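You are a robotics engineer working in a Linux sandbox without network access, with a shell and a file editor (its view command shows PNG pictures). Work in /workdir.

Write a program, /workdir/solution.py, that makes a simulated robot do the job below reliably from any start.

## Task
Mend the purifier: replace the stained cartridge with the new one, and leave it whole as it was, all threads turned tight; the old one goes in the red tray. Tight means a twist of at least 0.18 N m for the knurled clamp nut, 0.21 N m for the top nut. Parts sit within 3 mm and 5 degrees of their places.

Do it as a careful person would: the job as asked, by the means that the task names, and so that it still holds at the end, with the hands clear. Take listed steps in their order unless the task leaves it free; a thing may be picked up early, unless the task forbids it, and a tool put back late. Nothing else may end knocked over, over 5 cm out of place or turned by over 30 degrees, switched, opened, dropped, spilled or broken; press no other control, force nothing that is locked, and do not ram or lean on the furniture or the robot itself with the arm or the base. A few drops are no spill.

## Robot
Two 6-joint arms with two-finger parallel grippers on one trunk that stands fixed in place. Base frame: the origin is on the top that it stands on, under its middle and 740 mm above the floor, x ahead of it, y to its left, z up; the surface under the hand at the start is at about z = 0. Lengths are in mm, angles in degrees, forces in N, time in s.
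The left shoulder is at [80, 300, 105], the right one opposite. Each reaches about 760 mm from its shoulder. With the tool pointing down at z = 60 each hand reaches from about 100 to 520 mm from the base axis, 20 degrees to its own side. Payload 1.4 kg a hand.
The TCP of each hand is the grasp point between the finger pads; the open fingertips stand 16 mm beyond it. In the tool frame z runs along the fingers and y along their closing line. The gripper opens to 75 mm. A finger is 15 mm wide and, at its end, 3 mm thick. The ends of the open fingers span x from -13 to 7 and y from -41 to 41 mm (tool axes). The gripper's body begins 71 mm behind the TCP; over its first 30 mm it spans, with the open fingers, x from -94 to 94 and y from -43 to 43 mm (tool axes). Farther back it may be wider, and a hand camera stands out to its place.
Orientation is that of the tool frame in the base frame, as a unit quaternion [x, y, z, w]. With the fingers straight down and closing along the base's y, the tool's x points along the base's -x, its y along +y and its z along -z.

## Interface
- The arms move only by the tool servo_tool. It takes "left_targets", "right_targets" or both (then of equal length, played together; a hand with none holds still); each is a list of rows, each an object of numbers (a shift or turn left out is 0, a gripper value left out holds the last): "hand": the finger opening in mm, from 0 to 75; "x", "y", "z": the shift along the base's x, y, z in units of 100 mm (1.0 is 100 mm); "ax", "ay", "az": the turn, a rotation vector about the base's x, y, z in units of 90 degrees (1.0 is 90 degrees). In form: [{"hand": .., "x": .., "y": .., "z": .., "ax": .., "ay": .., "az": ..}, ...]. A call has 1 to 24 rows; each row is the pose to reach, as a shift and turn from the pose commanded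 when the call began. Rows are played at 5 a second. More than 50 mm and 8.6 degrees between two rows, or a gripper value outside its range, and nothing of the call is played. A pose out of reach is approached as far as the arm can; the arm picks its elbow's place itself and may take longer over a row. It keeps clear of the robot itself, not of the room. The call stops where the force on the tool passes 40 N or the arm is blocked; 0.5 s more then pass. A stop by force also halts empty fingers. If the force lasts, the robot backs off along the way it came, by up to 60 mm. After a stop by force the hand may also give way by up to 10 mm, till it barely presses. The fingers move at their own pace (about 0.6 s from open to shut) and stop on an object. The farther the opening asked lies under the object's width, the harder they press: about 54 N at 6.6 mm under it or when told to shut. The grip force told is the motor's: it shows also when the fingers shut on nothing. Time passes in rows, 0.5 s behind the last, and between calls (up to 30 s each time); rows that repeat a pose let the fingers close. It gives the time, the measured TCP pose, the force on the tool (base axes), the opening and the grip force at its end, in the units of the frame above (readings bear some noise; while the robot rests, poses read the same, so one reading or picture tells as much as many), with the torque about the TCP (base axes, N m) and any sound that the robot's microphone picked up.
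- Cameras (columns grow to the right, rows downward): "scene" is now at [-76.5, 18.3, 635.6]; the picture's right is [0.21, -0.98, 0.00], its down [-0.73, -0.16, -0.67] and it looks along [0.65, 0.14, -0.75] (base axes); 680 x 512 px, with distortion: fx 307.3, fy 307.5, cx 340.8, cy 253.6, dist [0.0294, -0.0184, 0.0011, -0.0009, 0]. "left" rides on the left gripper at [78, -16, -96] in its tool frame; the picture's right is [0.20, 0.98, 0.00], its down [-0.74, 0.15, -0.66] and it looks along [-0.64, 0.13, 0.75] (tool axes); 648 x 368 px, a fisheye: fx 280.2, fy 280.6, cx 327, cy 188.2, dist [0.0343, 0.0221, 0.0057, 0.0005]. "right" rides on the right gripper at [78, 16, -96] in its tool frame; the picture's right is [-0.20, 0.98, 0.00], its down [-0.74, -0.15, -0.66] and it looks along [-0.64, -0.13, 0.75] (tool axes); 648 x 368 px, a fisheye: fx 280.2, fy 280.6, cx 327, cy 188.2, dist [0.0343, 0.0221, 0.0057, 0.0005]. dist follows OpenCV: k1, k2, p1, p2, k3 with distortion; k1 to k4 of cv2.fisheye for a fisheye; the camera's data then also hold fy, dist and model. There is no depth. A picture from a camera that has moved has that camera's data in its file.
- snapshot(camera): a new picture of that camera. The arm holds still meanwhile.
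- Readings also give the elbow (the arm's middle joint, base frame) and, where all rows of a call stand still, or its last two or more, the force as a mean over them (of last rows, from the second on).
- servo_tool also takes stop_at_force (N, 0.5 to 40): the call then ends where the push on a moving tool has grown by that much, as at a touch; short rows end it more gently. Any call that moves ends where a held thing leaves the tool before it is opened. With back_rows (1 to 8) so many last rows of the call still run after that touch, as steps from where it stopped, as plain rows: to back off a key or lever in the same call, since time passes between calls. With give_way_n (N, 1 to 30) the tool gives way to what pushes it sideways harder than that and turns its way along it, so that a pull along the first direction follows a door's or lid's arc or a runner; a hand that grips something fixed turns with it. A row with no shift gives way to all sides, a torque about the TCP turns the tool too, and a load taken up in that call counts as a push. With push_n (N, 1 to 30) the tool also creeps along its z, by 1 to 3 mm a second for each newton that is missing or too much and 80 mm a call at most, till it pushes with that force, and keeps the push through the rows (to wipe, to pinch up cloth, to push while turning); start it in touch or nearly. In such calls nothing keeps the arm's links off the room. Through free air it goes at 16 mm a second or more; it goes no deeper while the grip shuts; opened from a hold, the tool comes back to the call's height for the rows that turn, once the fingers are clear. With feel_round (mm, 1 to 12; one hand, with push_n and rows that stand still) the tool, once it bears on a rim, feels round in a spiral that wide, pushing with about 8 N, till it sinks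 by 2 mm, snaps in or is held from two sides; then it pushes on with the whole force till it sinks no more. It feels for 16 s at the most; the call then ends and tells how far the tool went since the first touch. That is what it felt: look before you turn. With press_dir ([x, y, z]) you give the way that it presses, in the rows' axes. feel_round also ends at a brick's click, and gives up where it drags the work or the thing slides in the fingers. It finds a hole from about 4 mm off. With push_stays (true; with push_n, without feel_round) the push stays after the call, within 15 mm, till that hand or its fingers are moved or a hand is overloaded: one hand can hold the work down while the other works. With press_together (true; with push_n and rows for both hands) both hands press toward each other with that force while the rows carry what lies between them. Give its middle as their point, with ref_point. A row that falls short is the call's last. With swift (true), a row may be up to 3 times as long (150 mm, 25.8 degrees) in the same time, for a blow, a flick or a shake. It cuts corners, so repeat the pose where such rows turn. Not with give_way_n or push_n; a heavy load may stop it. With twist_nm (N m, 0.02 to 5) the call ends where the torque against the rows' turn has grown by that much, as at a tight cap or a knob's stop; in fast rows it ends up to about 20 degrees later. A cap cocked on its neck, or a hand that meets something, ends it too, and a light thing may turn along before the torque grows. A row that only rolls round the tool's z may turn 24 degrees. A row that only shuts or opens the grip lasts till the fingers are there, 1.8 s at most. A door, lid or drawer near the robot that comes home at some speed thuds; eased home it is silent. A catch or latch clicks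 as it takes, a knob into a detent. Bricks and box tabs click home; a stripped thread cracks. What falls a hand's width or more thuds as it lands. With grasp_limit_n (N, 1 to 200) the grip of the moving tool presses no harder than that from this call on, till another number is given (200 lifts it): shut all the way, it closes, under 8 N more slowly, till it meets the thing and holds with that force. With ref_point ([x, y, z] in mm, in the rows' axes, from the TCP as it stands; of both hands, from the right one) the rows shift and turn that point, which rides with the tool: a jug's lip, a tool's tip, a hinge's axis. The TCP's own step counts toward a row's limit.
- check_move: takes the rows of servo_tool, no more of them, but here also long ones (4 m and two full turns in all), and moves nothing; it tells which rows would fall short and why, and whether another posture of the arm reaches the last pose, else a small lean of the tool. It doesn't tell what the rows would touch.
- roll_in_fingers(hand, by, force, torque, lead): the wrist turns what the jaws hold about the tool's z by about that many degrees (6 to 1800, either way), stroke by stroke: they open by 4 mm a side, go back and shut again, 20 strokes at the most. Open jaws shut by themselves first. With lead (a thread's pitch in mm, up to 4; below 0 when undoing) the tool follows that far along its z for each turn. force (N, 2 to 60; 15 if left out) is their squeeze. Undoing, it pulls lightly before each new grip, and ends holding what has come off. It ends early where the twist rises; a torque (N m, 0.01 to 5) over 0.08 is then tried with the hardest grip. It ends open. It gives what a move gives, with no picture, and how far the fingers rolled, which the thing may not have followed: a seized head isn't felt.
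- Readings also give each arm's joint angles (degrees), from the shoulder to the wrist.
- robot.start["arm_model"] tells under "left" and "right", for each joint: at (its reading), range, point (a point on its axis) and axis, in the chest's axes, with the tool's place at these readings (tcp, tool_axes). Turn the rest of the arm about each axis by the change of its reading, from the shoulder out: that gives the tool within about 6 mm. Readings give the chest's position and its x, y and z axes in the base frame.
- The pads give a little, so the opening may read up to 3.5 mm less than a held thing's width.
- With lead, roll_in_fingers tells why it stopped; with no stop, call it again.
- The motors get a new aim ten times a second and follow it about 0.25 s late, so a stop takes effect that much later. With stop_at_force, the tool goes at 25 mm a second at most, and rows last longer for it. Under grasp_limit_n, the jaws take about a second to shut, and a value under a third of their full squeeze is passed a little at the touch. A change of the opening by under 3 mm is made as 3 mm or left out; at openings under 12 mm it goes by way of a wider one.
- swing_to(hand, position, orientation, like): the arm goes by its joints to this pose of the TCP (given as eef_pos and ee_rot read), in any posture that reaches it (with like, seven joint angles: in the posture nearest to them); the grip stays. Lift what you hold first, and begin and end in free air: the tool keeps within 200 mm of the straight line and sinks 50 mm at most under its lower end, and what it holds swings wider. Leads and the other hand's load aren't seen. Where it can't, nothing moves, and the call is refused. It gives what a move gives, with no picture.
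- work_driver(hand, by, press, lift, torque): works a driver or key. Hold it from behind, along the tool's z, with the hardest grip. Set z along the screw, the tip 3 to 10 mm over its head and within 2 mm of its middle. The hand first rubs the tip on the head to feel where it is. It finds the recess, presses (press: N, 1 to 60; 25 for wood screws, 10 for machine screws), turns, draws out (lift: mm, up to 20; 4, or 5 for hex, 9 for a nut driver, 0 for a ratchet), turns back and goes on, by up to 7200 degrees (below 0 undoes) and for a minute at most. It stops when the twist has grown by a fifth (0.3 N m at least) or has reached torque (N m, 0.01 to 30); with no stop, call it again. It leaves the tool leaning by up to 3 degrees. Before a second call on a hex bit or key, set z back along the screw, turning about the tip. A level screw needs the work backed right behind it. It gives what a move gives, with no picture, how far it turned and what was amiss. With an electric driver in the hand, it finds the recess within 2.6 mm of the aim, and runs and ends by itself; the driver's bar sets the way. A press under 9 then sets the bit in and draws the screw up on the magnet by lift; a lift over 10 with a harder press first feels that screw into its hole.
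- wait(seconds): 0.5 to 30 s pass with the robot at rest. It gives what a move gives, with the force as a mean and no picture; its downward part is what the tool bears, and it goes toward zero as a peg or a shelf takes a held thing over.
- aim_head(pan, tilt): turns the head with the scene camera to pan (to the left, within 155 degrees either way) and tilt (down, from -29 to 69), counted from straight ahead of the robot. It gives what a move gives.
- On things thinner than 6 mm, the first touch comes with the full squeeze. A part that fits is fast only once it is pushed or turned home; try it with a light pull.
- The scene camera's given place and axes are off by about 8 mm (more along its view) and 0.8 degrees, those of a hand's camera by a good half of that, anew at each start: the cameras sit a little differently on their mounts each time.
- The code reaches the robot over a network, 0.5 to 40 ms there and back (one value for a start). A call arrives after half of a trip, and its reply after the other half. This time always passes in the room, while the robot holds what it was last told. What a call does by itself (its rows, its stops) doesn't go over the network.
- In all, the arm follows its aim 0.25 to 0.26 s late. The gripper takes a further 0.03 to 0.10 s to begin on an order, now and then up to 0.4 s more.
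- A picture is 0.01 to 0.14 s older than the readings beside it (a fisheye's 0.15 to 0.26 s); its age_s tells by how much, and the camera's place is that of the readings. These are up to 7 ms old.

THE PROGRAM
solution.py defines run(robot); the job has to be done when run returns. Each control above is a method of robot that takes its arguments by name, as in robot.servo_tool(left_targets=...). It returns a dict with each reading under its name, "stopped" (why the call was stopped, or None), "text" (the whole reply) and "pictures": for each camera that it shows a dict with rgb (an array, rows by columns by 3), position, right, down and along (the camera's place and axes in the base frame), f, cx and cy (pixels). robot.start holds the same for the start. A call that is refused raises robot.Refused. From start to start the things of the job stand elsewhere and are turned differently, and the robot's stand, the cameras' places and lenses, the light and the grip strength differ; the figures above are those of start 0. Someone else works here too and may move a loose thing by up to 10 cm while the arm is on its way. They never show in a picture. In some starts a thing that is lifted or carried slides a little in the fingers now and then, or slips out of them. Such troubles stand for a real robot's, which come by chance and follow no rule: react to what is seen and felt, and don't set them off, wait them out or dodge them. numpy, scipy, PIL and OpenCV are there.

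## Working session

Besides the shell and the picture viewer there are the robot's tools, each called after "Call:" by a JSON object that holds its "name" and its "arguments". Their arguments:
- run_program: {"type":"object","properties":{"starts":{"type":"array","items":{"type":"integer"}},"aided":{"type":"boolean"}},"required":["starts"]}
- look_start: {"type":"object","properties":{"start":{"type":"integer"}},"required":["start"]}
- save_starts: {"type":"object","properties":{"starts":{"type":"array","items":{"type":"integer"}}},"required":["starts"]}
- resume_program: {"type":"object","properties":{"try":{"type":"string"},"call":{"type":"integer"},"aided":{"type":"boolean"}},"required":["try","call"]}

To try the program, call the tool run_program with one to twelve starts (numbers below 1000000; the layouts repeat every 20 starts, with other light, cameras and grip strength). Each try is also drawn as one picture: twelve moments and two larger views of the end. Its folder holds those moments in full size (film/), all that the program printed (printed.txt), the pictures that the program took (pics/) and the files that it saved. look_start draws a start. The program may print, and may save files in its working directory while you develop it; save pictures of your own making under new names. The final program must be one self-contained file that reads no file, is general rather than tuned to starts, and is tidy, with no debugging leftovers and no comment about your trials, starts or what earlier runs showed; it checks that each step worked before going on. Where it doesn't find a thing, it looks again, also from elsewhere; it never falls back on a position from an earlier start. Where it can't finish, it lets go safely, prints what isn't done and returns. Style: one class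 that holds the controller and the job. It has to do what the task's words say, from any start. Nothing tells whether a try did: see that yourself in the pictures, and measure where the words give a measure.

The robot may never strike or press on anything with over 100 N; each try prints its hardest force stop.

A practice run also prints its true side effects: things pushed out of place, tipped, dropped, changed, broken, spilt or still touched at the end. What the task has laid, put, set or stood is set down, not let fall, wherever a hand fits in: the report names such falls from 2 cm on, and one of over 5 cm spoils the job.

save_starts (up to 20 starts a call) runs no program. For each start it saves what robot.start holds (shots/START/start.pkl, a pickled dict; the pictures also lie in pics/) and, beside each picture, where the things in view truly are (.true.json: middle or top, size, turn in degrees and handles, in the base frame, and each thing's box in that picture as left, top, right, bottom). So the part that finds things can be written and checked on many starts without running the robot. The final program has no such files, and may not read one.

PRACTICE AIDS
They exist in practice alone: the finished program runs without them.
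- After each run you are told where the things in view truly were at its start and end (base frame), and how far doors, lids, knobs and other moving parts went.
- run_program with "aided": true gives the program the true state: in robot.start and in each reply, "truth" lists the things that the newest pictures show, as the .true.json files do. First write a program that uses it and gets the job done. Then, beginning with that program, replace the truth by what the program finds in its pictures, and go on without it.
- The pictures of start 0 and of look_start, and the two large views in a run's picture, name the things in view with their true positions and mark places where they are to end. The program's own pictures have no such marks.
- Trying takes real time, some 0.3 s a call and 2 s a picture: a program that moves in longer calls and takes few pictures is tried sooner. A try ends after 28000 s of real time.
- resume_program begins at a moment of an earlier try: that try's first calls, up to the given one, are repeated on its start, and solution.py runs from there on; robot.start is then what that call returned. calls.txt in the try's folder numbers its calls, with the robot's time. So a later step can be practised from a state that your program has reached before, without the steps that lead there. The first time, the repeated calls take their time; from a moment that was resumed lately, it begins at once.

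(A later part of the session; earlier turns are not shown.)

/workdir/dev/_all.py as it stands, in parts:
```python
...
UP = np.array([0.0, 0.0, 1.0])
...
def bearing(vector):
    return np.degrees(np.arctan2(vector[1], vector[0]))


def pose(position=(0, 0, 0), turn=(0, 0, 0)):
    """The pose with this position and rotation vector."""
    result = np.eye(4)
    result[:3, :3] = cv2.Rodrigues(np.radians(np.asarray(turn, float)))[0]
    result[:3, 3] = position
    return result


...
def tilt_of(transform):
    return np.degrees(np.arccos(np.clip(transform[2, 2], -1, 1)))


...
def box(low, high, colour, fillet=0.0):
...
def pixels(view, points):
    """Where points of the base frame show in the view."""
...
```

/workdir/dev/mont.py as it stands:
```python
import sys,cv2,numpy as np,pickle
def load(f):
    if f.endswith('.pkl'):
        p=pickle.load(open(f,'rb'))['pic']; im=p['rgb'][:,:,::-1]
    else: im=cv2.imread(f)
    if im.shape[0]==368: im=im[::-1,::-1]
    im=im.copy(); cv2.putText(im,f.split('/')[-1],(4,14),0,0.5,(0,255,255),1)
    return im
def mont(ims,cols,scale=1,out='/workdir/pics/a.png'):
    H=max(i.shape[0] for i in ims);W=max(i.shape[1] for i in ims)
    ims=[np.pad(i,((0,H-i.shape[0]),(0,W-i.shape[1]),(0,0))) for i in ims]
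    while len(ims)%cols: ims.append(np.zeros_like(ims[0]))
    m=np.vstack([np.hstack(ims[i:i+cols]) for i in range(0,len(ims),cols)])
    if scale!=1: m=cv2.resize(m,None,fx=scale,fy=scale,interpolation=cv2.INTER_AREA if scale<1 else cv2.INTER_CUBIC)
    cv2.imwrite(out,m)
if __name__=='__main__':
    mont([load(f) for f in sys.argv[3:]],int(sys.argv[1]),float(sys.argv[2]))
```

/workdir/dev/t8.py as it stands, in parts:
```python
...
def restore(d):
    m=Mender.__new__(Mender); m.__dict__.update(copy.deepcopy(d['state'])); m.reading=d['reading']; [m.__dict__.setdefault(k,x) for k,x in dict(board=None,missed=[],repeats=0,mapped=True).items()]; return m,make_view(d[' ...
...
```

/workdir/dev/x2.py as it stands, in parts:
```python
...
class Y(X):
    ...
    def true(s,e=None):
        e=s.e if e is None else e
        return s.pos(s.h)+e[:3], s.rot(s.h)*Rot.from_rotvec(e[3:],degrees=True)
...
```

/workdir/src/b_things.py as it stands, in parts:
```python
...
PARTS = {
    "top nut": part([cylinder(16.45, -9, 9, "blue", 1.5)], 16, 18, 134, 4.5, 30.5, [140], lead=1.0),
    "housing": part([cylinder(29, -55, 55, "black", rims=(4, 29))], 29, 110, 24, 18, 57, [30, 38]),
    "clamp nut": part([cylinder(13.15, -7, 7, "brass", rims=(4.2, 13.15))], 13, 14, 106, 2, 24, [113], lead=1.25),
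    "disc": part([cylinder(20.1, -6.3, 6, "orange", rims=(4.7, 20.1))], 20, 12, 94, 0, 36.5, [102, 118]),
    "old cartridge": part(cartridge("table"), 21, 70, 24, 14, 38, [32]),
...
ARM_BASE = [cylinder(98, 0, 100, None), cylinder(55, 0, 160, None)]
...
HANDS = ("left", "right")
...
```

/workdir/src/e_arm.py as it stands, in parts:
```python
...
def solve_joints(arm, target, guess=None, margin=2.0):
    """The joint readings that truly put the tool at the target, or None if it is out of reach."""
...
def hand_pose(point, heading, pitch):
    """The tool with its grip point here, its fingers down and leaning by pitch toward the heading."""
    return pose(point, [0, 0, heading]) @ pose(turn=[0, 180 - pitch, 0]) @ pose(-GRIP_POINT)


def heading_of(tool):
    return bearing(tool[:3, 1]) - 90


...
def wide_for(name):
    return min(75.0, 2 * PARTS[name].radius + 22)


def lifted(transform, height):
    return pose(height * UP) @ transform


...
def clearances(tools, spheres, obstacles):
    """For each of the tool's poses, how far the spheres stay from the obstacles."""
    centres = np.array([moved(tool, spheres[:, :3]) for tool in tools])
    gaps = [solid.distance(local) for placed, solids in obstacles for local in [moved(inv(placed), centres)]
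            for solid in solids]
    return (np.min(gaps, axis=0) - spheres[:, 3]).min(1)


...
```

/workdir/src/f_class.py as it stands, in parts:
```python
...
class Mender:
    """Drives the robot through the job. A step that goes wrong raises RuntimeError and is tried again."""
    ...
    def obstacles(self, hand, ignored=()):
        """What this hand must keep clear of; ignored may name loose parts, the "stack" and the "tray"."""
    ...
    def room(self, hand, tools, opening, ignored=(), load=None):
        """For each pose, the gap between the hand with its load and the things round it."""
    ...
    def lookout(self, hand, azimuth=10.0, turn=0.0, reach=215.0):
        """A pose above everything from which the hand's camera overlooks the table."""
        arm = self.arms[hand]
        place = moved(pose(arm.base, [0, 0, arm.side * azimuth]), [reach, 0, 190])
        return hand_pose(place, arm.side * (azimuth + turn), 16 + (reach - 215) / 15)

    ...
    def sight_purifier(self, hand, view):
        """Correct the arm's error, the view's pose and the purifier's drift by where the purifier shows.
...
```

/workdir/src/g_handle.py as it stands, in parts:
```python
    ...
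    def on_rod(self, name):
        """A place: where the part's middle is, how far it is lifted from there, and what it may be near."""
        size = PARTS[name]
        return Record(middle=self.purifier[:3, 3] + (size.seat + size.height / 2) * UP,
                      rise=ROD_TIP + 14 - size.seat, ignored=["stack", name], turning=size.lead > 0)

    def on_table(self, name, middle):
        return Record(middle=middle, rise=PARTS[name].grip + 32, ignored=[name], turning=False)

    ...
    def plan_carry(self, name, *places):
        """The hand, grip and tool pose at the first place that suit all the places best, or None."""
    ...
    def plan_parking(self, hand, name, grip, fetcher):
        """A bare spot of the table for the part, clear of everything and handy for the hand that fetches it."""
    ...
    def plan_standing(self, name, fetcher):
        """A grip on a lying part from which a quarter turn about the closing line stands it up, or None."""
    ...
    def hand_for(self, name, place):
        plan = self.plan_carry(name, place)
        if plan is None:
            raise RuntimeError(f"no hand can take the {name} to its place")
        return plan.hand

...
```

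```bash
cd /workdir/src; cat h_rod.py i_job.py j_run.py; cd ../dev; cat build.py dbg.py r2.py fake.py t6.py T.py ed.py
```

```text
    # ------------------------------------------------------------ working on the rod

    def on_axis(self, underside, heading):
        """The tool's pose that has the held part upright on the rod's axis with its underside at this height."""
        middle = self.purifier[:3, 3] + (underside + PARTS[self.held.name].height / 2) * UP
        return holding_upright(self.held.grip, middle, heading)

    def underside(self):
        return (self.tool(self.held.hand) @ self.held.grip)[2, 3] - PARTS[self.held.name].height / 2

    def grip_on_rod(self, name, *destinations):
        """Grip the topmost part of the purifier, if possible with a hand that reaches the destinations."""
        size, place = PARTS[name], self.on_rod(name)
        plan = self.plan_carry(name, place, *destinations) or self.plan_carry(name, place)
        if plan is None:
            raise RuntimeError(f"no hand can get at the {name}")
        hand, heading = plan.hand, heading_of(plan.tool)
        rise = self.purifier_top() + 22 - (size.seat + size.height - size.grip)
        while solve_joints(self.arms[hand], lifted(plan.tool, rise)) is None:
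            rise -= 4
        self.begin(plan, rise, name)
        view = self.look(hand)
        if not self.sight_purifier(hand, view):
            self.seek_purifier(hand)
        if self.above_seat:
            self.spot_on_rod(name, view)

        def target():
            return holding_upright(plan.grip, self.on_rod(name).middle + self.above_seat * UP, heading)

        self.settle(hand, lifted(target(), rise - self.above_seat), 2.0)
        self.settle(hand, target(), 2.0)
        self.sight_purifier(hand, self.look(hand))
        self.settle(hand, target(), 0.6)
        self.shut(hand, name, plan.grip, rise - self.above_seat)
        return heading

    def turn(self, nut, heading, bias, pace=22.0, **options):
        """Turn the gripped nut till the hand has this heading, leaning on it upward by bias mm."""
        hand, size = self.held.hand, PARTS[self.held.name]
        lead = size.lead / 360
        turns = np.linspace(0, heading - nut.heading, int(abs(heading - nut.heading) / pace) + 2)[1:]
        targets = [self.on_axis(nut.height + bias + lead * turn, nut.heading + turn) for turn in (*turns, turns[-1])]
        stopped = self.play(hand, targets, touching=True, swift=pace > 8, **options)
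        turned = turns[-1] / 2 + wrapped(heading_of(self.tool(hand)) - nut.heading - turns[-1] / 2)
        nut.heading, nut.height, nut.turned = nut.heading + turned, nut.height + lead * turned, nut.turned + turned
        self.above_seat, self.drift = nut.height - size.seat, self.drift + DRIFT / 4
        return stopped

    def regrip(self, nut, heading):
        """Open the fingers round the nut, swing to this heading and grip it again."""
        hand, size = self.held.hand, PARTS[self.held.name]
        back = np.linspace(nut.heading, heading, int(abs(heading - nut.heading) / 22) + 2)
        targets = [self.on_axis(nut.height, turn) for turn in (nut.heading, *back, heading, heading)]
        if self.play(hand, targets, {1: size.width + 10, len(targets) - 1: 0}, touching=True, swift=True):
            raise RuntimeError(f"the {hand} hand was stopped")
        self.trim(hand, np.eye(6)[2])
        nut.heading = heading

    def start_turning(self, heading):
        """The state of the gripped nut, with the headings between which the hand can turn it."""
        held = self.held
        first, last = self.swing(held.hand, held.name, held.grip, self.on_rod(held.name).middle, heading)
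        return Record(heading=heading, height=self.underside(), turned=0.0, first=first, last=last)

    def unscrew(self, heading):
        """Turn the gripped nut back, at the last with a light pull, till it comes away."""
        nut, size = self.start_turning(heading), PARTS[self.held.name]
        for stroke in range(45):
            if stroke:
                self.regrip(nut, nut.first)
            self.turn(nut, nut.last, 8 if self.above_seat > 4 * size.lead else 1)
            if self.underside() > nut.height + 4.5:
                back = np.linspace(nut.heading, heading, int(abs(heading - nut.heading) / 7) + 2)
                self.play(self.held.hand, [self.on_axis(nut.height + 9, turn) for turn in back], touching=True)
                return
        raise RuntimeError(f"the {self.held.name} doesn't come off")

    def pull_off(self, name, *destinations):
        """Get the topmost part off the rod and into a hand."""
        heading = self.grip_on_rod(name, *destinations)
        hand = self.held.hand
        if PARTS[name].lead:
            self.unscrew(heading)
        self.stack.remove(name)
        self.above_seat, self.drift = 0.0, self.drift + DRIFT
        if self.slide(hand, self.on_axis(ROD_TIP + 14, heading), 12, touching=True):
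            raise RuntimeError(f"the {name} sticks")
        self.measure_grip(self.look(hand))

    def take_aim(self):
        """Look where the held part and the purifier are; how many of the purifier's edge points showed."""
        view = self.look(self.held.hand)
        self.measure_grip(view)
        return self.sight_purifier(self.held.hand, view)

    def bring_over_rod(self, name):
        """Fetch a loose part and hold it just above the rod; the hand's heading."""
        place = self.on_rod(name)
        self.pick_up(name, place)
        plan = self.plan_place(self.held.hand, name, self.held.grip, place)
        if plan is None:
            raise RuntimeError(f"the {name} sits badly in the fingers")
        hand, heading = plan.hand, heading_of(plan.tool)
        for back, aside in ((0, 0), (70, 70), (70, -70), (100, 0), (0, 70), (0, -70)):
            vantage = pose(moved(pose(turn=[0, 0, heading]), [-back, aside, place.rise])) @ plan.tool
            in_reach = solve_joints(self.arms[hand], vantage, solve_joints(self.arms[hand], plan.tool)) is not None
            if not back and not aside or in_reach and self.room(hand, [vantage], 60, load=self.held)[0] > 12:
                self.travel(hand, vantage)
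                if self.take_aim() >= 90:
                    break
        else:
            self.park()
            self.seek_purifier(hand)
        self.settle(hand, self.on_axis(ROD_TIP + 13, heading), 1.5)
        self.take_aim()
        for _ in range(2):
            self.play(hand, [self.on_axis(ROD_TIP + height, heading) for height in (11, 11, 8, 5)], touching=True)
            self.trim(hand)
        return heading

    def rub(self, heading, direction):
        """Ease the caught part off its edge, press it lightly and drag it to and fro over the rod's middle.

        The wrist is soft, so the aim goes much farther aside than the part does."""
        height, way = self.underside(), moved(pose(turn=[0, 0, direction]), [1, 0, 0])
        path = [(-2, 2), (-2.5, 1), (-2.5, -3.5)] + [(aside, -3.5) for aside in (4, 8, 12, 12, 0, -6, -9, -12, -12, 0)]
        targets = [pose(aside * way) @ self.on_axis(height + above, heading) for aside, above in path]
        self.play(self.held.hand, targets, touching=True)

    def lower_on_rod(self, heading, rest):
        """Lower the held part till it bears at this height, rubbing it over the edges where it catches."""
        hand, rubs, looked_at = self.held.hand, 0, np.inf
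        while rubs < 12 and (height := self.underside()) > PARTS[self.held.name].seat - 6:
            self.play(hand, [self.on_axis(height - depth, heading) for depth in (3.5, 7)], touching=True)
            if self.underside() < height - 2:
                continue
            if self.underside() < looked_at - 3 or rubs % 4 == 0:
                self.take_aim()
                looked_at = self.underside()
            if self.underside() < rest + 2:
                return
            self.rub(heading, heading + 180 + 112.5 * rubs)
            rubs += 1
        raise RuntimeError(f"the {self.held.name} doesn't go down the rod")

    def screw_on(self, heading, free_turns):
        """Run the held nut down its thread and tighten it, till it withstands the twist twice running."""
        nut, withstood = self.start_turning(heading), False
        for stroke in range(45):
            if stroke:
                self.regrip(nut, nut.last)
            before, slowly = nut.turned, withstood or nut.turned < -360 * free_turns
            end, pace = (max(nut.first, nut.heading - 110), 5) if slowly else (nut.first, 22)
            stopped = "torque" in (self.turn(nut, end, -3, pace, twist_nm=TWIST) or "")
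            if stopped and withstood and before - nut.turned < 40:
                return
            withstood = stopped
        raise RuntimeError(f"the {self.held.name} doesn't get tight")

    def put_on(self, name):
        """Bring a part down the rod to its seat, a nut screwed tight, and see that it is there."""
        size, fetched = PARTS[name], name not in self.stack
        self.retried = None if fetched else name
        heading = self.bring_over_rod(name) if fetched else self.grip_on_rod(name)
        hand = self.held.hand
        self.lower_on_rod(heading, size.seat + THREAD_TURNS * size.lead)
        self.stack += [name] if fetched else []
        self.above_seat, self.drift = self.underside() - size.seat, self.drift + DRIFT
        if size.lead:
            self.screw_on(heading, THREAD_TURNS - 1.2 if fetched else -1)
        self.let_go(self.purifier_top() + 22 - (size.seat + size.height - size.grip))
        view = self.look(hand)
        self.sight_purifier(hand, view)
        if not self.spot_on_rod(name, view) or abs(self.above_seat) > 2:
            raise RuntimeError(f"the {name} is not on its seat")
        self.above_seat = 0.0
        self.fitted.append(name)

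    # ------------------------------------------------------------ the job

    def find_dropped(self):
        """Look where a part that left the fingers has got to."""
        name, hand, left_at = self.dropped.name, self.dropped.hand, self.dropped.pose
        self.set_fingers(hand, wide_for(name))
        if name in self.stack:
            self.stack.remove(name)
            self.above_seat = 0.0
        if norm(left_at[:2, 3] - self.purifier[:2, 3]) < 40:
            self.leave_rod(hand)
            view = self.look(hand)
            self.sight_purifier(hand, view)
            if self.spot_on_rod(name, view):
                self.stack.append(name)
        if name not in self.stack and not self.spot_part(name, self.look(hand)):
            self.seek_part(name)
        self.dropped = None

    def lies_in_tray(self, name):
        return name in self.loose and np.all(np.abs(inv(self.tray) @ self.loose[name])[:2, 3] < [48, 38])

    def step(self):
        """Do what the state of the job asks for next; False when nothing is left."""
        old, new = "old cartridge", "new cartridge"
        if not self.surveyed:
            self.survey()
        elif self.dropped:
            self.find_dropped()
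        elif self.held and self.held.name in self.stack:
            self.let_go(0)
        elif not self.mapped:
            self.map_table()
        elif self.held and self.held.name == old:
            self.discard()
        elif self.held:
            self.park()
        elif old in self.stack and tilt_of(self.loose[new]) > 45:
            self.stand_up(new, self.on_rod(new))
        elif self.stack[-1:] == [old]:
            self.pull_off(old, self.in_tray(old))
        elif old in self.stack or self.retried in self.stack[len(self.fitted):]:
            self.pull_off(self.stack[-1])
        elif not self.lies_in_tray(old):
            self.pick_up(old, self.in_tray(old))
        elif self.fitted != ORDER:
            self.put_on(ORDER[len(self.fitted)])
        else:
            return False
        return True

    def mend(self):
        """Work through the job. When a trouble comes again, look afresh and go about it another way."""
        troubles = []
        while len(troubles) < MOST_SETBACKS:
            try:
                progress = len(self.stack), len(self.fitted)
                if not self.step():
                    break
                if progress != (len(self.stack), len(self.fitted)):
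                    self.repeats = 0
            except (RuntimeError, self.robot.Refused) as trouble:
                print(f"Setback: {trouble}.")
                self.repeats = troubles.count(str(trouble))
                self.mapped = self.mapped and not self.repeats
                troubles.append(str(trouble))
        self.finish()

    def finish(self):
        """Set down what is still held, take the hands clear and tell what is left undone."""
        try:
            if self.held and self.held.name not in self.stack:
                self.park()
        except (RuntimeError, self.robot.Refused) as trouble:
            print(f"Setback: {trouble}.")
        for hand in HANDS:
            try:
                if self.load_of(hand):
                    if self.held.name not in self.stack:
                        self.slide(hand, lifted(self.tool(hand), -self.underside() - 3), 10, stop_at_force=8)
                    self.let_go(30)
                self.rest(hand)
            except (RuntimeError, self.robot.Refused) as trouble:
                print(f"The {hand} hand is not clear: {trouble}.")
        undone = [f"the {name} is not fitted" for name in ORDER if name not in self.fitted]
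        if not self.lies_in_tray("old cartridge"):
            undone.append("the old cartridge is not in the red tray")
        print("Not done: " + "; ".join(undone) + "." if undone else "The purifier is mended.")


def run(robot):
    Mender(robot).mend()
"build.py [experiment.py [state.pkl]] -> solution.py"
import sys,glob,base64,pickle
src=''.join(open(f).read() for f in sorted(glob.glob('/workdir/src/[a-z]_*.py')))
if len(sys.argv)>1:
    st=''
    if len(sys.argv)>2:
        d=pickle.load(open(sys.argv[2],'rb')); d=d.get('state',d); st=base64.b64encode(pickle.dumps(d)).decode()
    src+=open('/workdir/dev/dbg.py').read()+f'\nSTATE={st!r}\n'+open(sys.argv[1]).read()
compile(src,'solution.py','exec'); open('/workdir/solution.py','w').write(src); print(len(src.splitlines()),'lines')


# ---------------- development harness
import pickle, time, base64, sys, traceback
T0=time.time()
np.set_printoptions(precision=1, suppress=True, linewidth=190)
MOST_SETBACKS=4
class Dev(Mender):
    n=0; shots=0; log=None; tag=''
    def say(self,*a,show=False):
        if self.log is None: self.log=open('log.txt','w')
        line=f"[{self.n} t{self.reading['clock']:.0f}] "+' '.join(str(np.round(x,2)) if isinstance(x,(float,np.floating)) else str(x) for x in a)
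        self.log.write(line+'\n'); self.log.flush()
        if show: print(line)
    def call(self,control,**k):
        r=Mender.call(self,control,**k); self.n+=1
        extra={a:b for a,b in r.items() if not a.startswith(('stops so far','left_','right_','chest','head','text','clock','stopped','truth','pictures','taken','left joints','right joints'))}
        if r.get('stopped') or extra: self.say('  !',control,r.get('stopped'),extra)
        return r
    def state(self): return {k:v for k,v in self.__dict__.items() if k not in('robot','log','reading')}
    def checkpoint(self,tag):
        pickle.dump(self.state(),open(f'state{self.n}.pkl','wb')); self.say('checkpoint',tag)
    def look(self,camera):
        v=Mender.look(self,camera); p=self.reading['pictures'][camera]
        pickle.dump(dict(pic=p,camera=camera,pose=v.pose,tool=v.tool,opening=v.opening,state=self.state(),reading={a:b for a,b in self.reading.items() if a!='pictures'}),open(f'v{self.n}.pkl','wb'))
        return v
    def sight_purifier(self,hand,view):
        a=view.tool.copy(); p=self.purifier; ok=Mender.sight_purifier(self,hand,view); self.say('  sight',hand,ok,view.tool[:3,3]-a[:3,3],turn_of(view.tool@inv(a)),LAST[0],'drift',(self.purifier-p)[:2,3],round(turn_of(self.purifier@inv(p))[2],1)); return ok
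    def measure_grip(self,view):
        a=view.tool@self.held.grip; ok=Mender.measure_grip(self,view); b=view.tool@self.held.grip
        self.say('  grip',self.held.name,ok,(b[:3,3]-a[:3,3])@pose(turn=[0,0,heading_of(view.tool)])[:3,:3],turn_of(b@inv(a))@view.tool[:3,:3],LAST[0],'w',view.opening); return ok
    def spot_part(self,name,view,*a):
        ok=Mender.spot_part(self,name,view,*a); self.say('  spot',name,ok,self.loose[name][:3,3] if ok else '',self.loose[name][:3,2] if ok else '',LAST[1]); return ok
    def spot_tray(self,view):
        ok=Mender.spot_tray(self,view); self.say('  spot tray',ok,self.tray[:3,3] if ok else '',LAST[1]); return ok
    def brief(self,tag,hand,show=False):
        l=self.reading; T=self.tool(hand); o=self.purifier[:3,3]
        at=(T@self.held.grip)[:3,3]-o-UP*PARTS[self.held.name].height/2 if self.held else moved(T,GRIP_POINT)-o
        self.say(tag,at,'hd',round(heading_of(T),1),'F',l[hand+'_ft_force'],'T',l[hand+'_ft_torque'],'w',l[hand+'_gripper_width'],show=show)
    def turn(self,nut,heading,*a,**k):
        r=Mender.turn(self,nut,heading,*a,**k); self.brief(f'  turn {nut.turned:.0f} h{nut.height:.1f} {a} {r}',self.held.hand); return r
    def regrip(self,nut,heading):
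        try: Mender.regrip(self,nut,heading)
        finally: self.brief('  regrip',self.held.hand)
    def bottom(self):
        T=self.tool(self.held.hand); return (moved(T@self.held.grip,[0,0,-PARTS[self.held.name].height/2])-self.purifier[:3,3])@pose(turn=[0,0,heading_of(T)])[:3,:3]
    def play(self,hand,targets,*a,**k):
        r=Mender.play(self,hand,targets,*a,**k); who=sys._getframe(1).f_code.co_name
        if who in('lower_on_rod','bring_over_rod','rub') and self.held:
            F=np.array(self.reading[hand+'_ft_force'])@pose(turn=[0,0,heading_of(self.tool(hand))])[:3,:3]
            self.say('    '+('hover' if who[0]=='b' else 'RUB' if who=='rub' else 'down'),self.held.name,self.bottom(),'F',F)
        return r
    def lower_on_rod(self,heading,rest):
        n=self.n; Mender.lower_on_rod(self,heading,rest); self.say('  GATE',self.held.name,rest,'calls',self.n-n,self.bottom())
    def spot_on_rod(self,name,view):
        ok=Mender.spot_on_rod(self,name,view); self.say('  on rod',name,ok,self.above_seat,LAST[0]); return ok
    def step(self):
        self.checkpoint(f'stack {self.stack[-1:]} held {self.held and self.held.name} fitted {len(self.fitted)} wall {time.time()-T0:.0f}')
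        try: return Mender.step(self)
        except Exception as e:
            self.say('SETBACK',repr(e),[f'{f.name}:{f.lineno}' for f in traceback.extract_tb(e.__traceback__)][1:],show=True); raise
    def press_down(self,hand,*a):
        r=Mender.press_down(self,hand,*a); self.brief(f'  press {r:.1f}',hand); return r
    def shut(self,hand,name,grip,*a):
        self.brief('  before shut '+name,hand); Mender.shut(self,hand,name,grip,*a); self.brief('  shut',hand)
    def travel(self,hand,goal,opening=None):
        Mender.travel(self,hand,goal,opening); T=self.tool(hand); self.say('  travel',hand,goal[:3,3],'hd',round(heading_of(T)),'pitch',round(np.degrees(np.arcsin(-T[2,0]))),'miss',T[:3,3]-goal[:3,3],'w',self.opening(hand))
LAST=['','']
_fit_edges,_find_body=fit_edges,find_body
def fit_edges(*a,**k):
    f=_fit_edges(*a,**k); LAST[0]=f's{f.support:.2f} n{f.count}'; return f
def find_body(*a,**k):
    f=_find_body(*a,**k); LAST[1]=[f'{x.score:.2f}/{x.support:.2f}' for x in f]; return f
def make(robot):
    m=Dev(robot)
    if STATE:
        s=pickle.loads(base64.b64decode(STATE)); m.__dict__.update(s)
    return m
def run(robot):
    m=make(robot)
    try: m.mend()
    except Exception: m.say(traceback.format_exc()[-700:],show=True)
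    m.say('END fitted',len(m.fitted),f'wall {time.time()-T0:.0f}',show=True)
"a kinematic stand-in for the robot, with true poses in place of vision, to test the planning"
from T import *
class FakeRobot:
    class Refused(Exception): pass
    def __init__(s,n):
        s.start={k:v for k,v in pickle.load(open(f'/workdir/shots/{n}/start.pkl','rb')).items()}
        s.arms={h:make_arm(s.start,h) for h in HANDS}; s.r=dict(s.start); s.T={h:readpose(s.start,h) for h in HANDS}; s.trace=[]; s.t=0
    def servo_tool(s,swift=False,**k):
        for h in HANDS:
            if h+'_targets' not in k: continue
            rows=k[h+'_targets']; assert len(rows)<=24; o=s.T[h]; a=s.arms[h]; s.t+=.5
            for row in rows:
                T=nudged(o,np.array([row.get(c,0)*f for c,f in zip(("x","y","z","ax","ay","az"),(100,100,100,90,90,90))]),o[:3,3]); m=3 if swift else 1
                assert norm(T[:3,3]-s.T[h][:3,3])<50*m and norm(turn_of(T@inv(s.T[h])))<8.6*m,'row too long'
                q=solve_joints(a,T,a.joints,margin=-.5); assert q is not None,'limit'
                a.joints=q; s.T[h]=T; s.t+=.2
                if 'hand' in row: s.r[h+'_gripper_width']=row['hand'] or s.width; s.t+=.5
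                s.trace.append((h,T))
            s.r[h+'_eef_pos']=T[:3,3].tolist(); s.r[h+'_ee_rot']=Rotation.from_matrix(T[:3,:3]).as_quat().tolist(); s.r[h+'_joint angles']=np.insert(q,2,0).tolist()
        return dict(s.r,stopped=None)
    def aim_head(s,**k): return dict(s.r,stopped=None)
def truths(n):
    T={}
    for f in glob.glob(f'/workdir/shots/{n}/pics/*.true.json'):
        for t in json.load(open(f))['things']: T[t['name']]=t
    return T
class Fake(Mender):
    def __init__(s,n):
        Mender.__init__(s,FakeRobot(n)); T=truths(n); s.notes=[]; s.worst=(99,'')
        s.P=pose(np.array(T['top nut']['centre'])*[1,1,0],[0,0,T['top nut']['yaw']])
        s.tr=pose(np.array(T['red tray']['centre'])*[1,1,0],[0,0,T['red tray']['yaw']])
        c=T['new cartridge']; s.c=pose(c['centre']) if c['centre'][2]>30 else pose(c['centre'],[0,0,c['yaw']+90])@pose(turn=[0,90,0])
        t=T['purifier leaflet']; s.L=pose(np.array(t['centre'])*[1,1,0],[0,0,t['yaw']+90])@pose([-96,0,0],[0,36,0]); s.b=np.array(T['spare board']['centre'])
    def survey(s):
        for hand in HANDS:
            s.slide(hand, pose([-70, 0, 25]) @ s.tool(hand), 35); s.travel(hand, s.lookout(hand))
        s.purifier,s.tray,s.leaflet=s.P,s.tr,s.L; s.loose['new cartridge']=s.c
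        g=np.stack([*np.mgrid[120:521:20,-420:501:20],np.zeros((21,47))],-1).reshape(-1,3)
        gap=clearances([pose(p+5*UP) for p in g],np.zeros((1,4)),[o for o in s.obstacles('left') if o[0][2,3]<100]+[(pose(s.b*[1,1,0]),[box([-45,-45,0],[45,45,8],None)]),(s.P@pose(turn=[0,0,bearing(s.P[:3,3]+[76,0,0])-bearing(s.P[:3,0])]),[box([0,-30,0],[120,30,50],None)])])
        s.spots=g[gap>50]
        for hand in HANDS: s.face_purifier(hand); s.rest(hand)
    def look(s,c): return Record(tool=s.tool(c) if c!='scene' else None)
    def sight_purifier(s,*a): return True
    def measure_grip(s,*a): return True
    def spot_part(s,*a): return True
    def spot_tray(s,*a): return True
    def screens(s,*a): return []
    def brief(s,*a,**k): pass
    def say(s,*a,**k): pass
    def checkpoint(s,*a): pass
    def press_down(s,hand,target,deepest): s.slide(hand,target); return 0
    def shut(s,hand,name,grip):
        s.robot.width=PARTS[name].width; Mender.shut(s,hand,name,grip); T=s.tool(hand)
        s.notes.append(f"{name[:3]}:{hand[0]}{np.degrees(np.arcsin(-T[2,0])):.0f}/{wrapped(heading_of(T)-bearing(T[:3,3]-s.arms[hand].base)):.0f}")
    def unscrew(s,name,heading):
        hand,middle=s.held.hand,s.on_rod(name).middle; a,b=s.swing(hand,name,s.held.grip,middle,heading); s.notes.append(f'sw{b-a:.0f}')
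        s.stroke(middle,heading,b,8,False); s.stroke(middle+8*UP,a,b,8,True)
    def let_go(s,rise):
        T=s.tool(s.held.hand); s.notes.append(f"@{T[0,3]:.0f},{T[1,3]:.0f}"); Mender.let_go(s,rise)
    def travel(s,hand,goal,opening=None):
        k=len(s.robot.trace); a=s.tool(hand); Mender.travel(s,hand,goal,opening); tools=[a]+[T for h,T in s.robot.trace[k:]]
        tools=[t for a,b in zip(tools,tools[1:]) for t in steps_between(a,b,10,5)]
        g=s.room(hand,tools,s.opening(hand),load=s.held if s.held and s.held.hand==hand else None)
        if g.min()<s.worst[0]: s.worst=(round(g.min(),1),len(s.notes),round(g[0]),round(g[-1]))
import T as _T
_T.bare_table=lambda *a:(np.ones(3,bool),np.ones(3,bool))
from fake import *
import traceback
for n in [int(a) for a in sys.argv[1:]] or range(20):
    m=Fake(n); t=time.time()
    try:
        m.survey()
        if tilt_of(m.c)>45: m.take('new cartridge',m.plan_standing('new cartridge')); m.park(m.P[:3,3])
        for name in m.stack[:0:-1]: m.pull_off(name); m.park(m.P[:3,3])
        ok=m.pull_off('old cartridge',m.in_tray('old cartridge')); m.notes.append(str(ok)); m.held=None
        p=m.plan_carry('new cartridge',m.on_table('new cartridge',m.loose['new cartridge'][:3,3]),m.on_rod('new cartridge')); m.notes.append(str(p is not None))
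    except Exception as e: m.notes.append('FAIL '+repr(e)+traceback.format_exc().splitlines()[-5][-60:])
    print(n,' '.join(m.notes),m.worst,f'{time.time()-t:.0f}s',flush=True)
"offline helpers on top of the sources"
import sys,pickle,glob,json,os,time
src=''.join(open(f).read() for f in sorted(glob.glob('/workdir/src/[a-z]_*.py')))
exec(compile(src,'/workdir/dev/_all.py','exec')); open('/workdir/dev/_all.py','w').write(src)
np.set_printoptions(precision=2, suppress=True, linewidth=170)
from mont import mont
def readpose(l,h):
    T=pose(l[h+'_eef_pos']); T[:3,:3]=Rotation.from_quat(l[h+'_ee_rot']).as_matrix(); return T
def overlay(view,items,S=2,box=None,flip=None):
    im=cv2.resize(np.clip(view.image[:,:,::-1],0,255).astype('uint8'),None,fx=S,fy=S,interpolation=cv2.INTER_CUBIC)
    for edges,T in items:
        for e in edges:
            q,n,w=match_edge(view,e,T,2); uv=pixels(view,moved(T,e.points)); ok=(w>.2)&(np.abs(np.sum((uv-q)*n,1))<1)
            for p,o in zip(uv,ok): cv2.circle(im,tuple(np.int32((p+.5)*S)),1,(0,255,0) if o else (255,0,255),-1)
    if box: im=im[box[1]*S:box[3]*S,box[0]*S:box[2]*S]
    return im[::-1,::-1].copy() if (view.lens.fisheye if flip is None else flip) else im
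PAL=dict(table=(40,70,110),wood=(120,200,200),white=(255,255,255),black=(0,0,0),blue=(255,0,0),slate=(255,255,0),orange=(0,140,255),brass=(0,255,0),red=(0,0,255))
def classes(view):
    im=sum(view.colours[k][...,None]*np.array(PAL.get(k,(255,0,255))) for k in view.colours).astype('uint8')
    return im[::-1,::-1].copy() if view.lens.fisheye else im
def sub(f,a,b,count=1):
    s=open(f).read(); assert s.count(a)>=1,(f,a); open(f,'w').write(s.replace(a,b,count))
def between(f,a,b,new):
    s=open(f).read(); i=s.index(a); j=s.index(b,i) if b else len(s); open(f,'w').write(s[:i]+new+s[j:])
A,B,C,D,E,F,G,H,I=['/workdir/src/'+n+'.py' for n in 'a_head b_things c_vision d_find e_arm f_class g_handle h_rod i_job'.split()]
X='/workdir/dev/dbg.py'
```

```bash
cd /workdir/dev; python build.py; python -m pyflakes ../solution.py 2>&1 | head; awk 'length>120' ../solution.py | head; cat t8.py; python - <<'E'
import json,glob
for n in range(20):
    T={}
    for f in glob.glob(f'/workdir/shots/{n}/pics/*.true.json'):
        for t in json.load(open(f))['things']: T[t['name']]=t
    print(n,' | '.join(f"{k[:9]} {[round(x) for x in T[k]['centre']]} {T[k].get('yaw')}" for k in ('top nut','new cartridge','spare board','red tray','purifier leaflet') if k in T))
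E
```

```text
1661 lines
python3.13: No module named pyflakes
from T import *
import re,copy
def restore(d):
    m=Mender.__new__(Mender); m.__dict__.update(copy.deepcopy(d['state'])); m.reading=d['reading']; [m.__dict__.setdefault(k,x) for k,x in dict(board=None,missed=[],repeats=0,mapped=True).items()]; return m,make_view(d['pic'],d['pose'].copy(),None if d['tool'] is None else d['tool'].copy(),d['opening'])
if __name__=='__main__':
  res={}
  for s in (0,1,4,6,9,11,13,16):
    L=open(f'/workdir/runs/016_start{s}/log.txt').read().splitlines(); seen=set()
    for i,l in enumerate(L):
        g=re.match(r'\[(\d+) t\d+\]\s+before shut ([a-z ]+) \[\s*(\S+)\s+(\S+)',l)
        if g and abs(float(g[3]))<5 and abs(float(g[4]))<5 and g[2] not in seen:
            name=g[2]; seen.add(name); n=int(g[1])
            while not os.path.exists(f'/workdir/runs/016_start{s}/v{n}.pkl'): n-=1
            d=pickle.load(open(f'/workdir/runs/016_start{s}/v{n}.pkl','rb')); m,v=restore(d); hand=d['camera']
            st=m.stack; m.stack=st[:-1] if name not in('housing',) else st
            ok=m.sight_purifier(hand,v); size=PARTS[name]
            seat=m.purifier@pose((size.seat+size.height/2)*UP)
            f=fit_body(v,size.solids,seat,spread([4,4,4],1),[(m.purifier,FRAME)],reaches=(9,6,4,3,2,2))
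            R=pose(turn=[0,0,heading_of(v.tool)])[:3,:3]; e=(f.pose[:3,3]-seat[:3,3])@R
            res.setdefault(name,[]).append(e); print(s,n,name,hand,ok,e,turn_of(f.pose@inv(seat))@R,round(f.support,2),f.count)
  for k,e in res.items(): print(k,np.median(e,0),np.std(e,0))
0 top nut [282, 131, 143] -60.0 | new cartr [345, 313, 43] 16.0 | spare boa [310, 340, 10] -90.0 | red tray [306, -109, 15] -112.0 | purifier  [584, 268, 133] -92.0
1 top nut [248, -58, 143] -122.0 | new cartr [276, 286, 19] -169.0 | spare boa [260, 190, 10] -90.0 | red tray [245, -307, 15] -64.0 | purifier  [542, 209, 133] -87.0
2 top nut [251, 86, 143] -132.0 | new cartr [331, 277, 43] -117.0 | spare boa [310, 240, 10] -90.0 | red tray [304, -193, 15] -63.0 | purifier  [603, 161, 133] -85.0
3 top nut [193, 101, 143] -99.0 | new cartr [404, 274, 19] 93.0 | spare boa [310, 240, 10] -90.0 | red tray [306, -205, 15] -68.0 | purifier  [599, 234, 133] -85.0
4 top nut [367, -41, 143] -64.0 | new cartr [327, 158, 43] 100.0 | spare boa [310, 190, 10] -90.0 | red tray [306, -307, 15] -91.0 | purifier  [583, 167, 133] -90.0
5 top nut [344, 140, 143] -77.0 | new cartr [296, 394, 43] -64.0 | spare boa [260, 390, 10] -90.0 | red tray [250, -129, 15] -73.0 | purifier  [555, 336, 133] -93.0
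6 top nut [191, 113, 143] -63.0 | new cartr [233, 316, 43] 71.0 | spare boa [210, 340, 10] -90.0 | red tray [219, -164, 15] -113.0 | purifier  [488, 324, 133] -94.0
7 top nut [328, -7, 143] -115.0 | new cartr [280, 232, 43] 62.0 | spare boa [260, 190, 10] -90.0 | red tray [246, -261, 15] -78.0 | purifier  [550, 27, 133] -83.0
8 top nut [400, 144, 143] -91.0 | new cartr [327, 438, 19] 17.0 | spare boa [310, 340, 10] -90.0 | red tray [296, -116, 15] -88.0 | purifier  [607, 230, 133] -93.0
9 top nut [154, -16, 143] -80.0 | new cartr [240, 153, 43] -125.0 | spare boa [210, 190, 10] -90.0 | red tray [217, -327, 15] -99.0 | purifier  [494, 151, 133] -89.0
10 top nut [399, 125, 143] -90.0 | new cartr [310, 340, 43] -90.0 | spare boa [310, 340, 10] -90.0 | red tray [317, -77, 15] -104.0 | purifier  [591, 157, 133] -95.0
11 top nut [139, 95, 143] -61.0 | new cartr [260, 290, 43] -90.0 | spare boa [260, 290, 10] -90.0 | red tray [260, -195, 15] -66.0 | purifier  [556, 207, 133] -90.0
12 top nut [184, 78, 143] -61.0 | new cartr [312, 241, 19] 9.0 | spare boa [260, 340, 10] -90.0 | red tray [266, -175, 15] -96.0 | purifier  [534, 241, 133] -88.0
13 top nut [264, -39, 143] -124.0 | new cartr [369, 187, 19] -88.0 | spare boa [260, 190, 10] -90.0 | red tray [267, -262, 15] -87.0 | purifier  [524, 151, 133] -86.0
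14 top nut [327, -72, 143] -126.0 | new cartr [356, 204, 19] -86.0 | spare boa [260, 190, 10] -90.0 | red tray [253, -294, 15] -89.0 | purifier  [552, 147, 133] -85.0
15 top nut [292, -36, 143] -115.0 | new cartr [286, 157, 43] -79.0 | spare boa [260, 190, 10] -90.0 | red tray [250, -278, 15] -104.0 | purifier  [550, 86, 133] -87.0
16 top nut [174, -65, 143] -70.0 | new cartr [242, 142, 43] 81.0 | spare boa [210, 140, 10] -90.0 | red tray [216, -354, 15] -63.0 | purifier  [478, 64, 133] -94.0
17 top nut [347, 154, 143] -94.0 | new cartr [423, 392, 19] 142.0 | spare boa [310, 340, 10] -90.0 | red tray [314, -175, 15] -59.0 | purifier  [574, 262, 133] -103.0
18 top nut [282, 36, 143] -126.0 | new cartr [310, 190, 43] -90.0 | spare boa [310, 190, 10] -90.0 | red tray [301, -314, 15] -99.0 | purifier  [588, 41, 133] -96.0
19 top nut [209, 53, 143] -64.0 | new cartr [332, 209, 43] -54.0 | spare boa [310, 240, 10] -90.0 | red tray [304, -185, 15] -64.0 | purifier  [610, 116, 133] -92.0
```

```bash
cd /workdir/dev; cat > p1.py <<'E'
"planning from the true layout, no motion"
from T import *
def truths(n):
    T={}
    for f in glob.glob(f'/workdir/shots/{n}/pics/*.true.json'):
        for t in json.load(open(f))['things']: T[t['name']]=t
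    return T
class R: pass
def world(n):
    r=R(); r.start=pickle.load(open(f'/workdir/shots/{n}/start.pkl','rb')); m=Mender(r); T=truths(n)
    m.purifier=pose(np.array(T['top nut']['centre'])*[1,1,0],[0,0,T['top nut']['yaw']])
    m.tray=pose(np.array(T['red tray']['centre'])*[1,1,0],[0,0,T['red tray']['yaw']])
    c=T['new cartridge']; m.loose['new cartridge']=pose(c['centre']) if c['centre'][2]>30 else pose(c['centre'],[0,0,c['yaw']+90])@pose(turn=[0,90,0])
    t=T['purifier leaflet']; m.leaflet=pose(np.array(t['centre'])*[1,1,0],[0,0,t['yaw']+90])@pose([-96,0,0],[0,36,0])
    m.board=pose(np.array(T['spare board']['centre'])*[1,1,0])
    for h in HANDS:
        L=m.lookout(h); q=solve_joints(m.arms[h],L); m.arms[h].joints=q
        m.reading[h+'_eef_pos']=L[:3,3].tolist(); m.reading[h+'_ee_rot']=Rotation.from_matrix(L[:3,:3]).as_quat().tolist()
    grid=np.stack([*np.mgrid[60:561:10,-540:541:10],np.zeros((51,109))],-1); g=grid.reshape(-1,3)
    things=[o for o in m.obstacles('left') if o[0][2,3]<100]+[(pose(m.arms['right'].base),ARM_BASE),(m.purifier@pose(turn=[0,0,bearing(m.purifier[:3,3]+[76,0,0])-bearing(m.purifier[:3,0])]),[box([0,-30,0],[120,30,50],None)])]
    gap=clearances([pose(p+5*UP) for p in g],np.zeros((1,4)),things)
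    bare=((gap>3)&(g[:,1]>-420)&(g[:,1]<500)&(g[:,0]>100)).reshape(51,109).astype(np.uint8)
    m.margins=(10*cv2.distanceTransform(np.pad(bare,1),cv2.DIST_L2,5)[1:-1:2,1:-1:2]).ravel(); m.spots=grid[::2,::2].reshape(-1,3)
    return m
def desc(m,p):
    if p is None: return 'None'
    T=p.tool; return f"{getattr(p,'hand','?')[0]} at {T[:3,3].round()} hd {heading_of(T):.0f} pitch {np.degrees(np.arcsin(-T[2,0])):.0f} cost {p.cost:.1f}"
if __name__=='__main__':
  for n in [int(a) for a in sys.argv[1:]] or range(20):
    m=world(n); t=time.time(); new='new cartridge'
    if tilt_of(m.loose[new])>45:
        f=m.hand_for(new,m.on_rod(new)); p=m.plan_standing(new,f); print(n,'lying',desc(m,p),p and desc(m,m.plan_parking(p.hand,new,p.grip,f)),f'{time.time()-t:.1f}s')
    else:
        print(n,'direct',desc(m,m.plan_carry(new,m.on_table(new,m.loose[new][:3,3]),m.on_rod(new))),f'{time.time()-t:.1f}s')
E
python p1.py
```

```text
0 direct l at [342. 313.  70.] hd 3 pitch 14 cost 0.0 0.0s
1 lying l at [272. 308.  27.] hd -259 pitch -42 cost 21.2 ? at [155.  47.  58.] hd -54 pitch 48 cost 12.6 1.7s
2 direct l at [327. 277.  70.] hd -5 pitch 20 cost 0.0 0.1s
3 lying l at [380. 273.  26.] hd 3 pitch 38 cost 18.2 ? at [317. 426.  59.] hd -245 pitch -52 cost 14.1 5.4s
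4 direct l at [323. 160.  69.] hd -28 pitch 32 cost 0.0 0.5s
5 direct l at [292. 393.  70.] hd 22 pitch 20 cost 0.6 0.0s
6 direct l at [230. 314.  70.] hd 35 pitch 14 cost 4.3 0.2s
7 direct l at [276. 231.  70.] hd 13 pitch 20 cost 3.0 0.6s
8 lying l at [334. 415.  26.] hd -253 pitch 38 cost 22.2 ? at [166.  42.  59.] hd 21 pitch -52 cost 13.9 5.2s
9 direct l at [236. 154.  70.] hd -9 pitch 20 cost 3.0 0.4s
10 direct l at [306. 339.  70.] hd 9 pitch 20 cost 0.8 0.1s
11 direct l at [257. 287.  70.] hd 42 pitch 20 cost 4.5 0.2s
12 lying l at [308. 265.  26.] hd -81 pitch 38 cost 27.7 ? at [341. 166.  59.] hd 78 pitch -52 cost 19.8 6.2s
13 lying l at [345. 186.  26.] hd 2 pitch 38 cost 29.7 ? at [163.  46.  59.] hd 66 pitch -52 cost 24.6 2.1s
14 lying l at [332. 202.  26.] hd 4 pitch 38 cost 20.2 ? at [166.  42.  59.] hd 21 pitch -52 cost 15.0 2.8s
15 direct l at [283. 159.  70.] hd -32 pitch 20 cost 0.4 0.2s
16 direct l at [239. 144.  70.] hd -26 pitch 20 cost 1.8 0.2s
17 lying None None 0.2s
18 direct l at [311. 194.  70.] hd -99 pitch 20 cost 7.5 0.7s
19 direct l at [329. 210.  70.] hd -19 pitch 14 cost 0.0 0.3s
```

```bash
cd /workdir/dev; cat > p2.py <<'E'
from p1 import *
m=world(17); name='new cartridge'; size,lying=PARTS[name],m.loose[name]; self=m; fetcher=m.hand_for(name,m.on_rod(name)); print(fetcher)
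for hand in HANDS:
  for down in (lying[:3, 2], -lying[:3, 2]):
    point = lying[:3, 3] - down * max(0, size.height / 2 - 16) + 2 * UP
    for pitch in (44,38, 32,26, -42, -50, -58):
        tool = hand_pose(point, bearing(down * pitch), pitch)
        j = solve_joints(self.arms[hand], tool, margin=-90)
        if j is None: print(hand,round(bearing(down)),pitch,'no ik'); continue
        j2=solve_joints(self.arms[hand], lifted(tool, 70), j,margin=-90)
        gap = self.room(hand, [lifted(tool, rise) for rise in (0, 25, 50)], wide_for(name), [name]).min()
        print(hand,round(bearing(down)),pitch,j,j2,round(gap,1))
print(m.arms['left'].limits.T)
E
python p2.py; cd /workdir; ls shots/17/pics
```

```text
left
left -128 44 [ -22.47   66.03   33.31  120.7    69.98 -157.83] None 3.5
left -128 38 [ -21.43   56.39   48.77  108.77   71.76 -155.04] None 17.8
left -128 32 [ -20.26   49.02   59.84   99.12   73.82 -152.33] [ -20.26   50.58   41.05  116.36   73.82 -152.33] 31.8
left -128 26 [ -18.97   42.63   69.22   90.4    76.18 -149.71] [ -18.97   42.61   53.3   106.33   76.18 -149.7 ] 38.5
left -128 -42 no ik
left -128 -50 no ik
left -128 -58 no ik
left 52 44 [ -1.18   4.59 130.17  13.86 122.58  41.43] [ -1.18  -1.62 119.29  30.94 122.58  41.43] -19.5
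left 52 38 [ -3.58   6.45 125.2   20.94 117.42  41.6 ] [ -3.58   1.15 113.96  37.48 117.42  41.6 ] -17.2
left 52 32 [ -5.94   8.87 120.11  27.57 112.43  41.36] [ -5.93   4.35 108.57  43.64 112.44  41.36] -13.4
left 52 26 [ -8.18  11.86 114.82  33.93 107.67  40.78] [ -8.17   7.93 103.02  49.66 107.67  40.78] -8.0
left 52 -42 [   8.59    7.45  141.14    7.52  125.67 -127.21] [   8.59   -3.02  132.55   26.62  125.66 -127.18] 4.5
left 52 -50 [  11.03   10.46  145.68   -4.56  133.06 -128.38] [  11.03   -2.55  138.36   15.79  133.06 -128.37] -9.8
left 52 -58 [  12.93   15.53  149.6   -19.26  140.19 -131.44] [  12.93   -0.56  143.99    2.43  140.19 -131.44] -30.0
right -128 44 no ik
right -128 38 no ik
right -128 32 no ik
right -128 26 no ik
right -128 -42 no ik
right -128 -50 no ik
right -128 -58 no ik
right 52 44 no ik
right 52 38 no ik
right 52 32 no ik
right 52 26 no ik
right 52 -42 no ik
right 52 -50 no ik
right 52 -58 [  65.57   84.23   22.92   15.58  101.48 -172.71] None -30.0
[[-148.  -88.    2.  -88.    2. -118.]
 [ 173.  118.  175.   88.  178.  118.]]
000_left.json
000_left.png
000_left.true.json
000_right.json
000_right.png
000_right.true.json
000_scene.json
000_scene.png
000_scene.true.json
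```

View /workdir/shots/17/pics/000_scene.png

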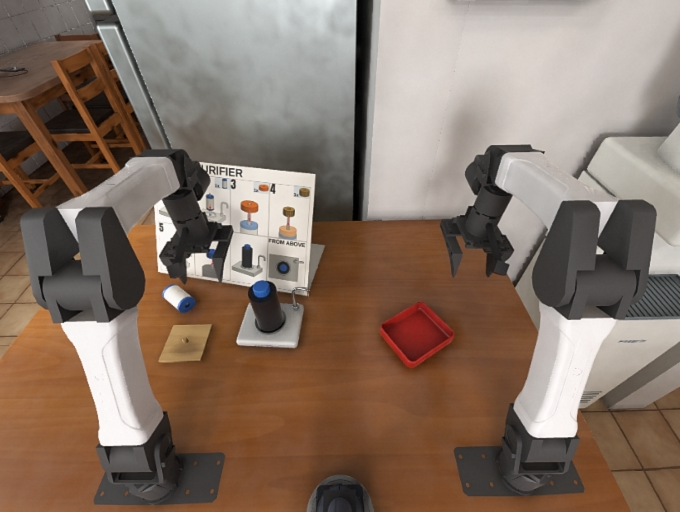

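```bash
cd /workdir/dev; for s in 22 23 24 25 27 28; do grep -m2 -n "sight" ../runs/017_start$s/log.txt | cut -c1-60; done; cat > u9.py <<'E'
from t8 import *
ims=[]
for s in (22,23,24,25,27,28):
    L=[l for l in open(f'/workdir/runs/017_start{s}/log.txt') if 'sight' in l][:2]
    for l in L:
        n=int(re.match(r'\[(\d+)',l)[1]); d=pickle.load(open(f'/workdir/runs/017_start{s}/v{n}.pkl','rb')); m,v=restore(d); m.sight_purifier(d['camera'],v)
        c=pixels(v,m.purifier[:3,3]+[0,0,60]).astype(int); im=np.clip(v.image[:,:,::-1],0,255).astype('uint8'); im=np.pad(im,((200,200),(200,200),(0,0)))
        im=im[c[1]+200-100:c[1]+200+100,c[0]+200-120:c[0]+200+120][::-1,::-1]; ims.append(cv2.resize(im,None,fx=1.7,fy=1.7,interpolation=cv2.INTER_CUBIC))
cv2.imwrite('/workdir/pics/a.png',np.vstack([np.hstack(ims[i:i+4]) for i in range(0,12,4)]))
E
python u9.py
```

```text
7:[21 t18]   sight left 245 [-0.3  7.4  1.7] [ 0.  -1.1  1.3
10:[24 t24]   sight right 208 [12.  -7.2 -9.3] [-5.5  0.4  1
7:[21 t17]   sight left 198 [-6.4  0.8  0.4] [ 0.6 -0.9 -0.8
10:[24 t23]   sight right 234 [-12.6   7.7   1.8] [-0.  -1.9
7:[22 t18]   sight left 237 [ 1.2 -3.7  2. ] [-0.8 -1.1 -6.2
10:[26 t24]   sight right 181 [  5.2 -15.4  -6.1] [-2.8  5.1
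7:[21 t17]   sight left 221 [ 0.   3.4 -0.8] [ 2.1  1.2 -0.6
10:[24 t22]   sight right 196 [ 2.3 -5.9 -4.2] [-4.7 -4.2  3
7:[22 t18]   sight left 228 [ 3.6 -2.4  0.2] [ 3.5 -1.6  0.9
10:[26 t24]   sight right 222 [-3.5 -9.3  1.8] [-0.5 -0.3 -1
7:[22 t18]   sight left 221 [ 4.3 -7.2  2.9] [ 0.6  0.1 -0.5
10:[27 t25]   sight right 176 [ 3.2 -0.3 10. ] [ 0.3 -4.2 -1
```

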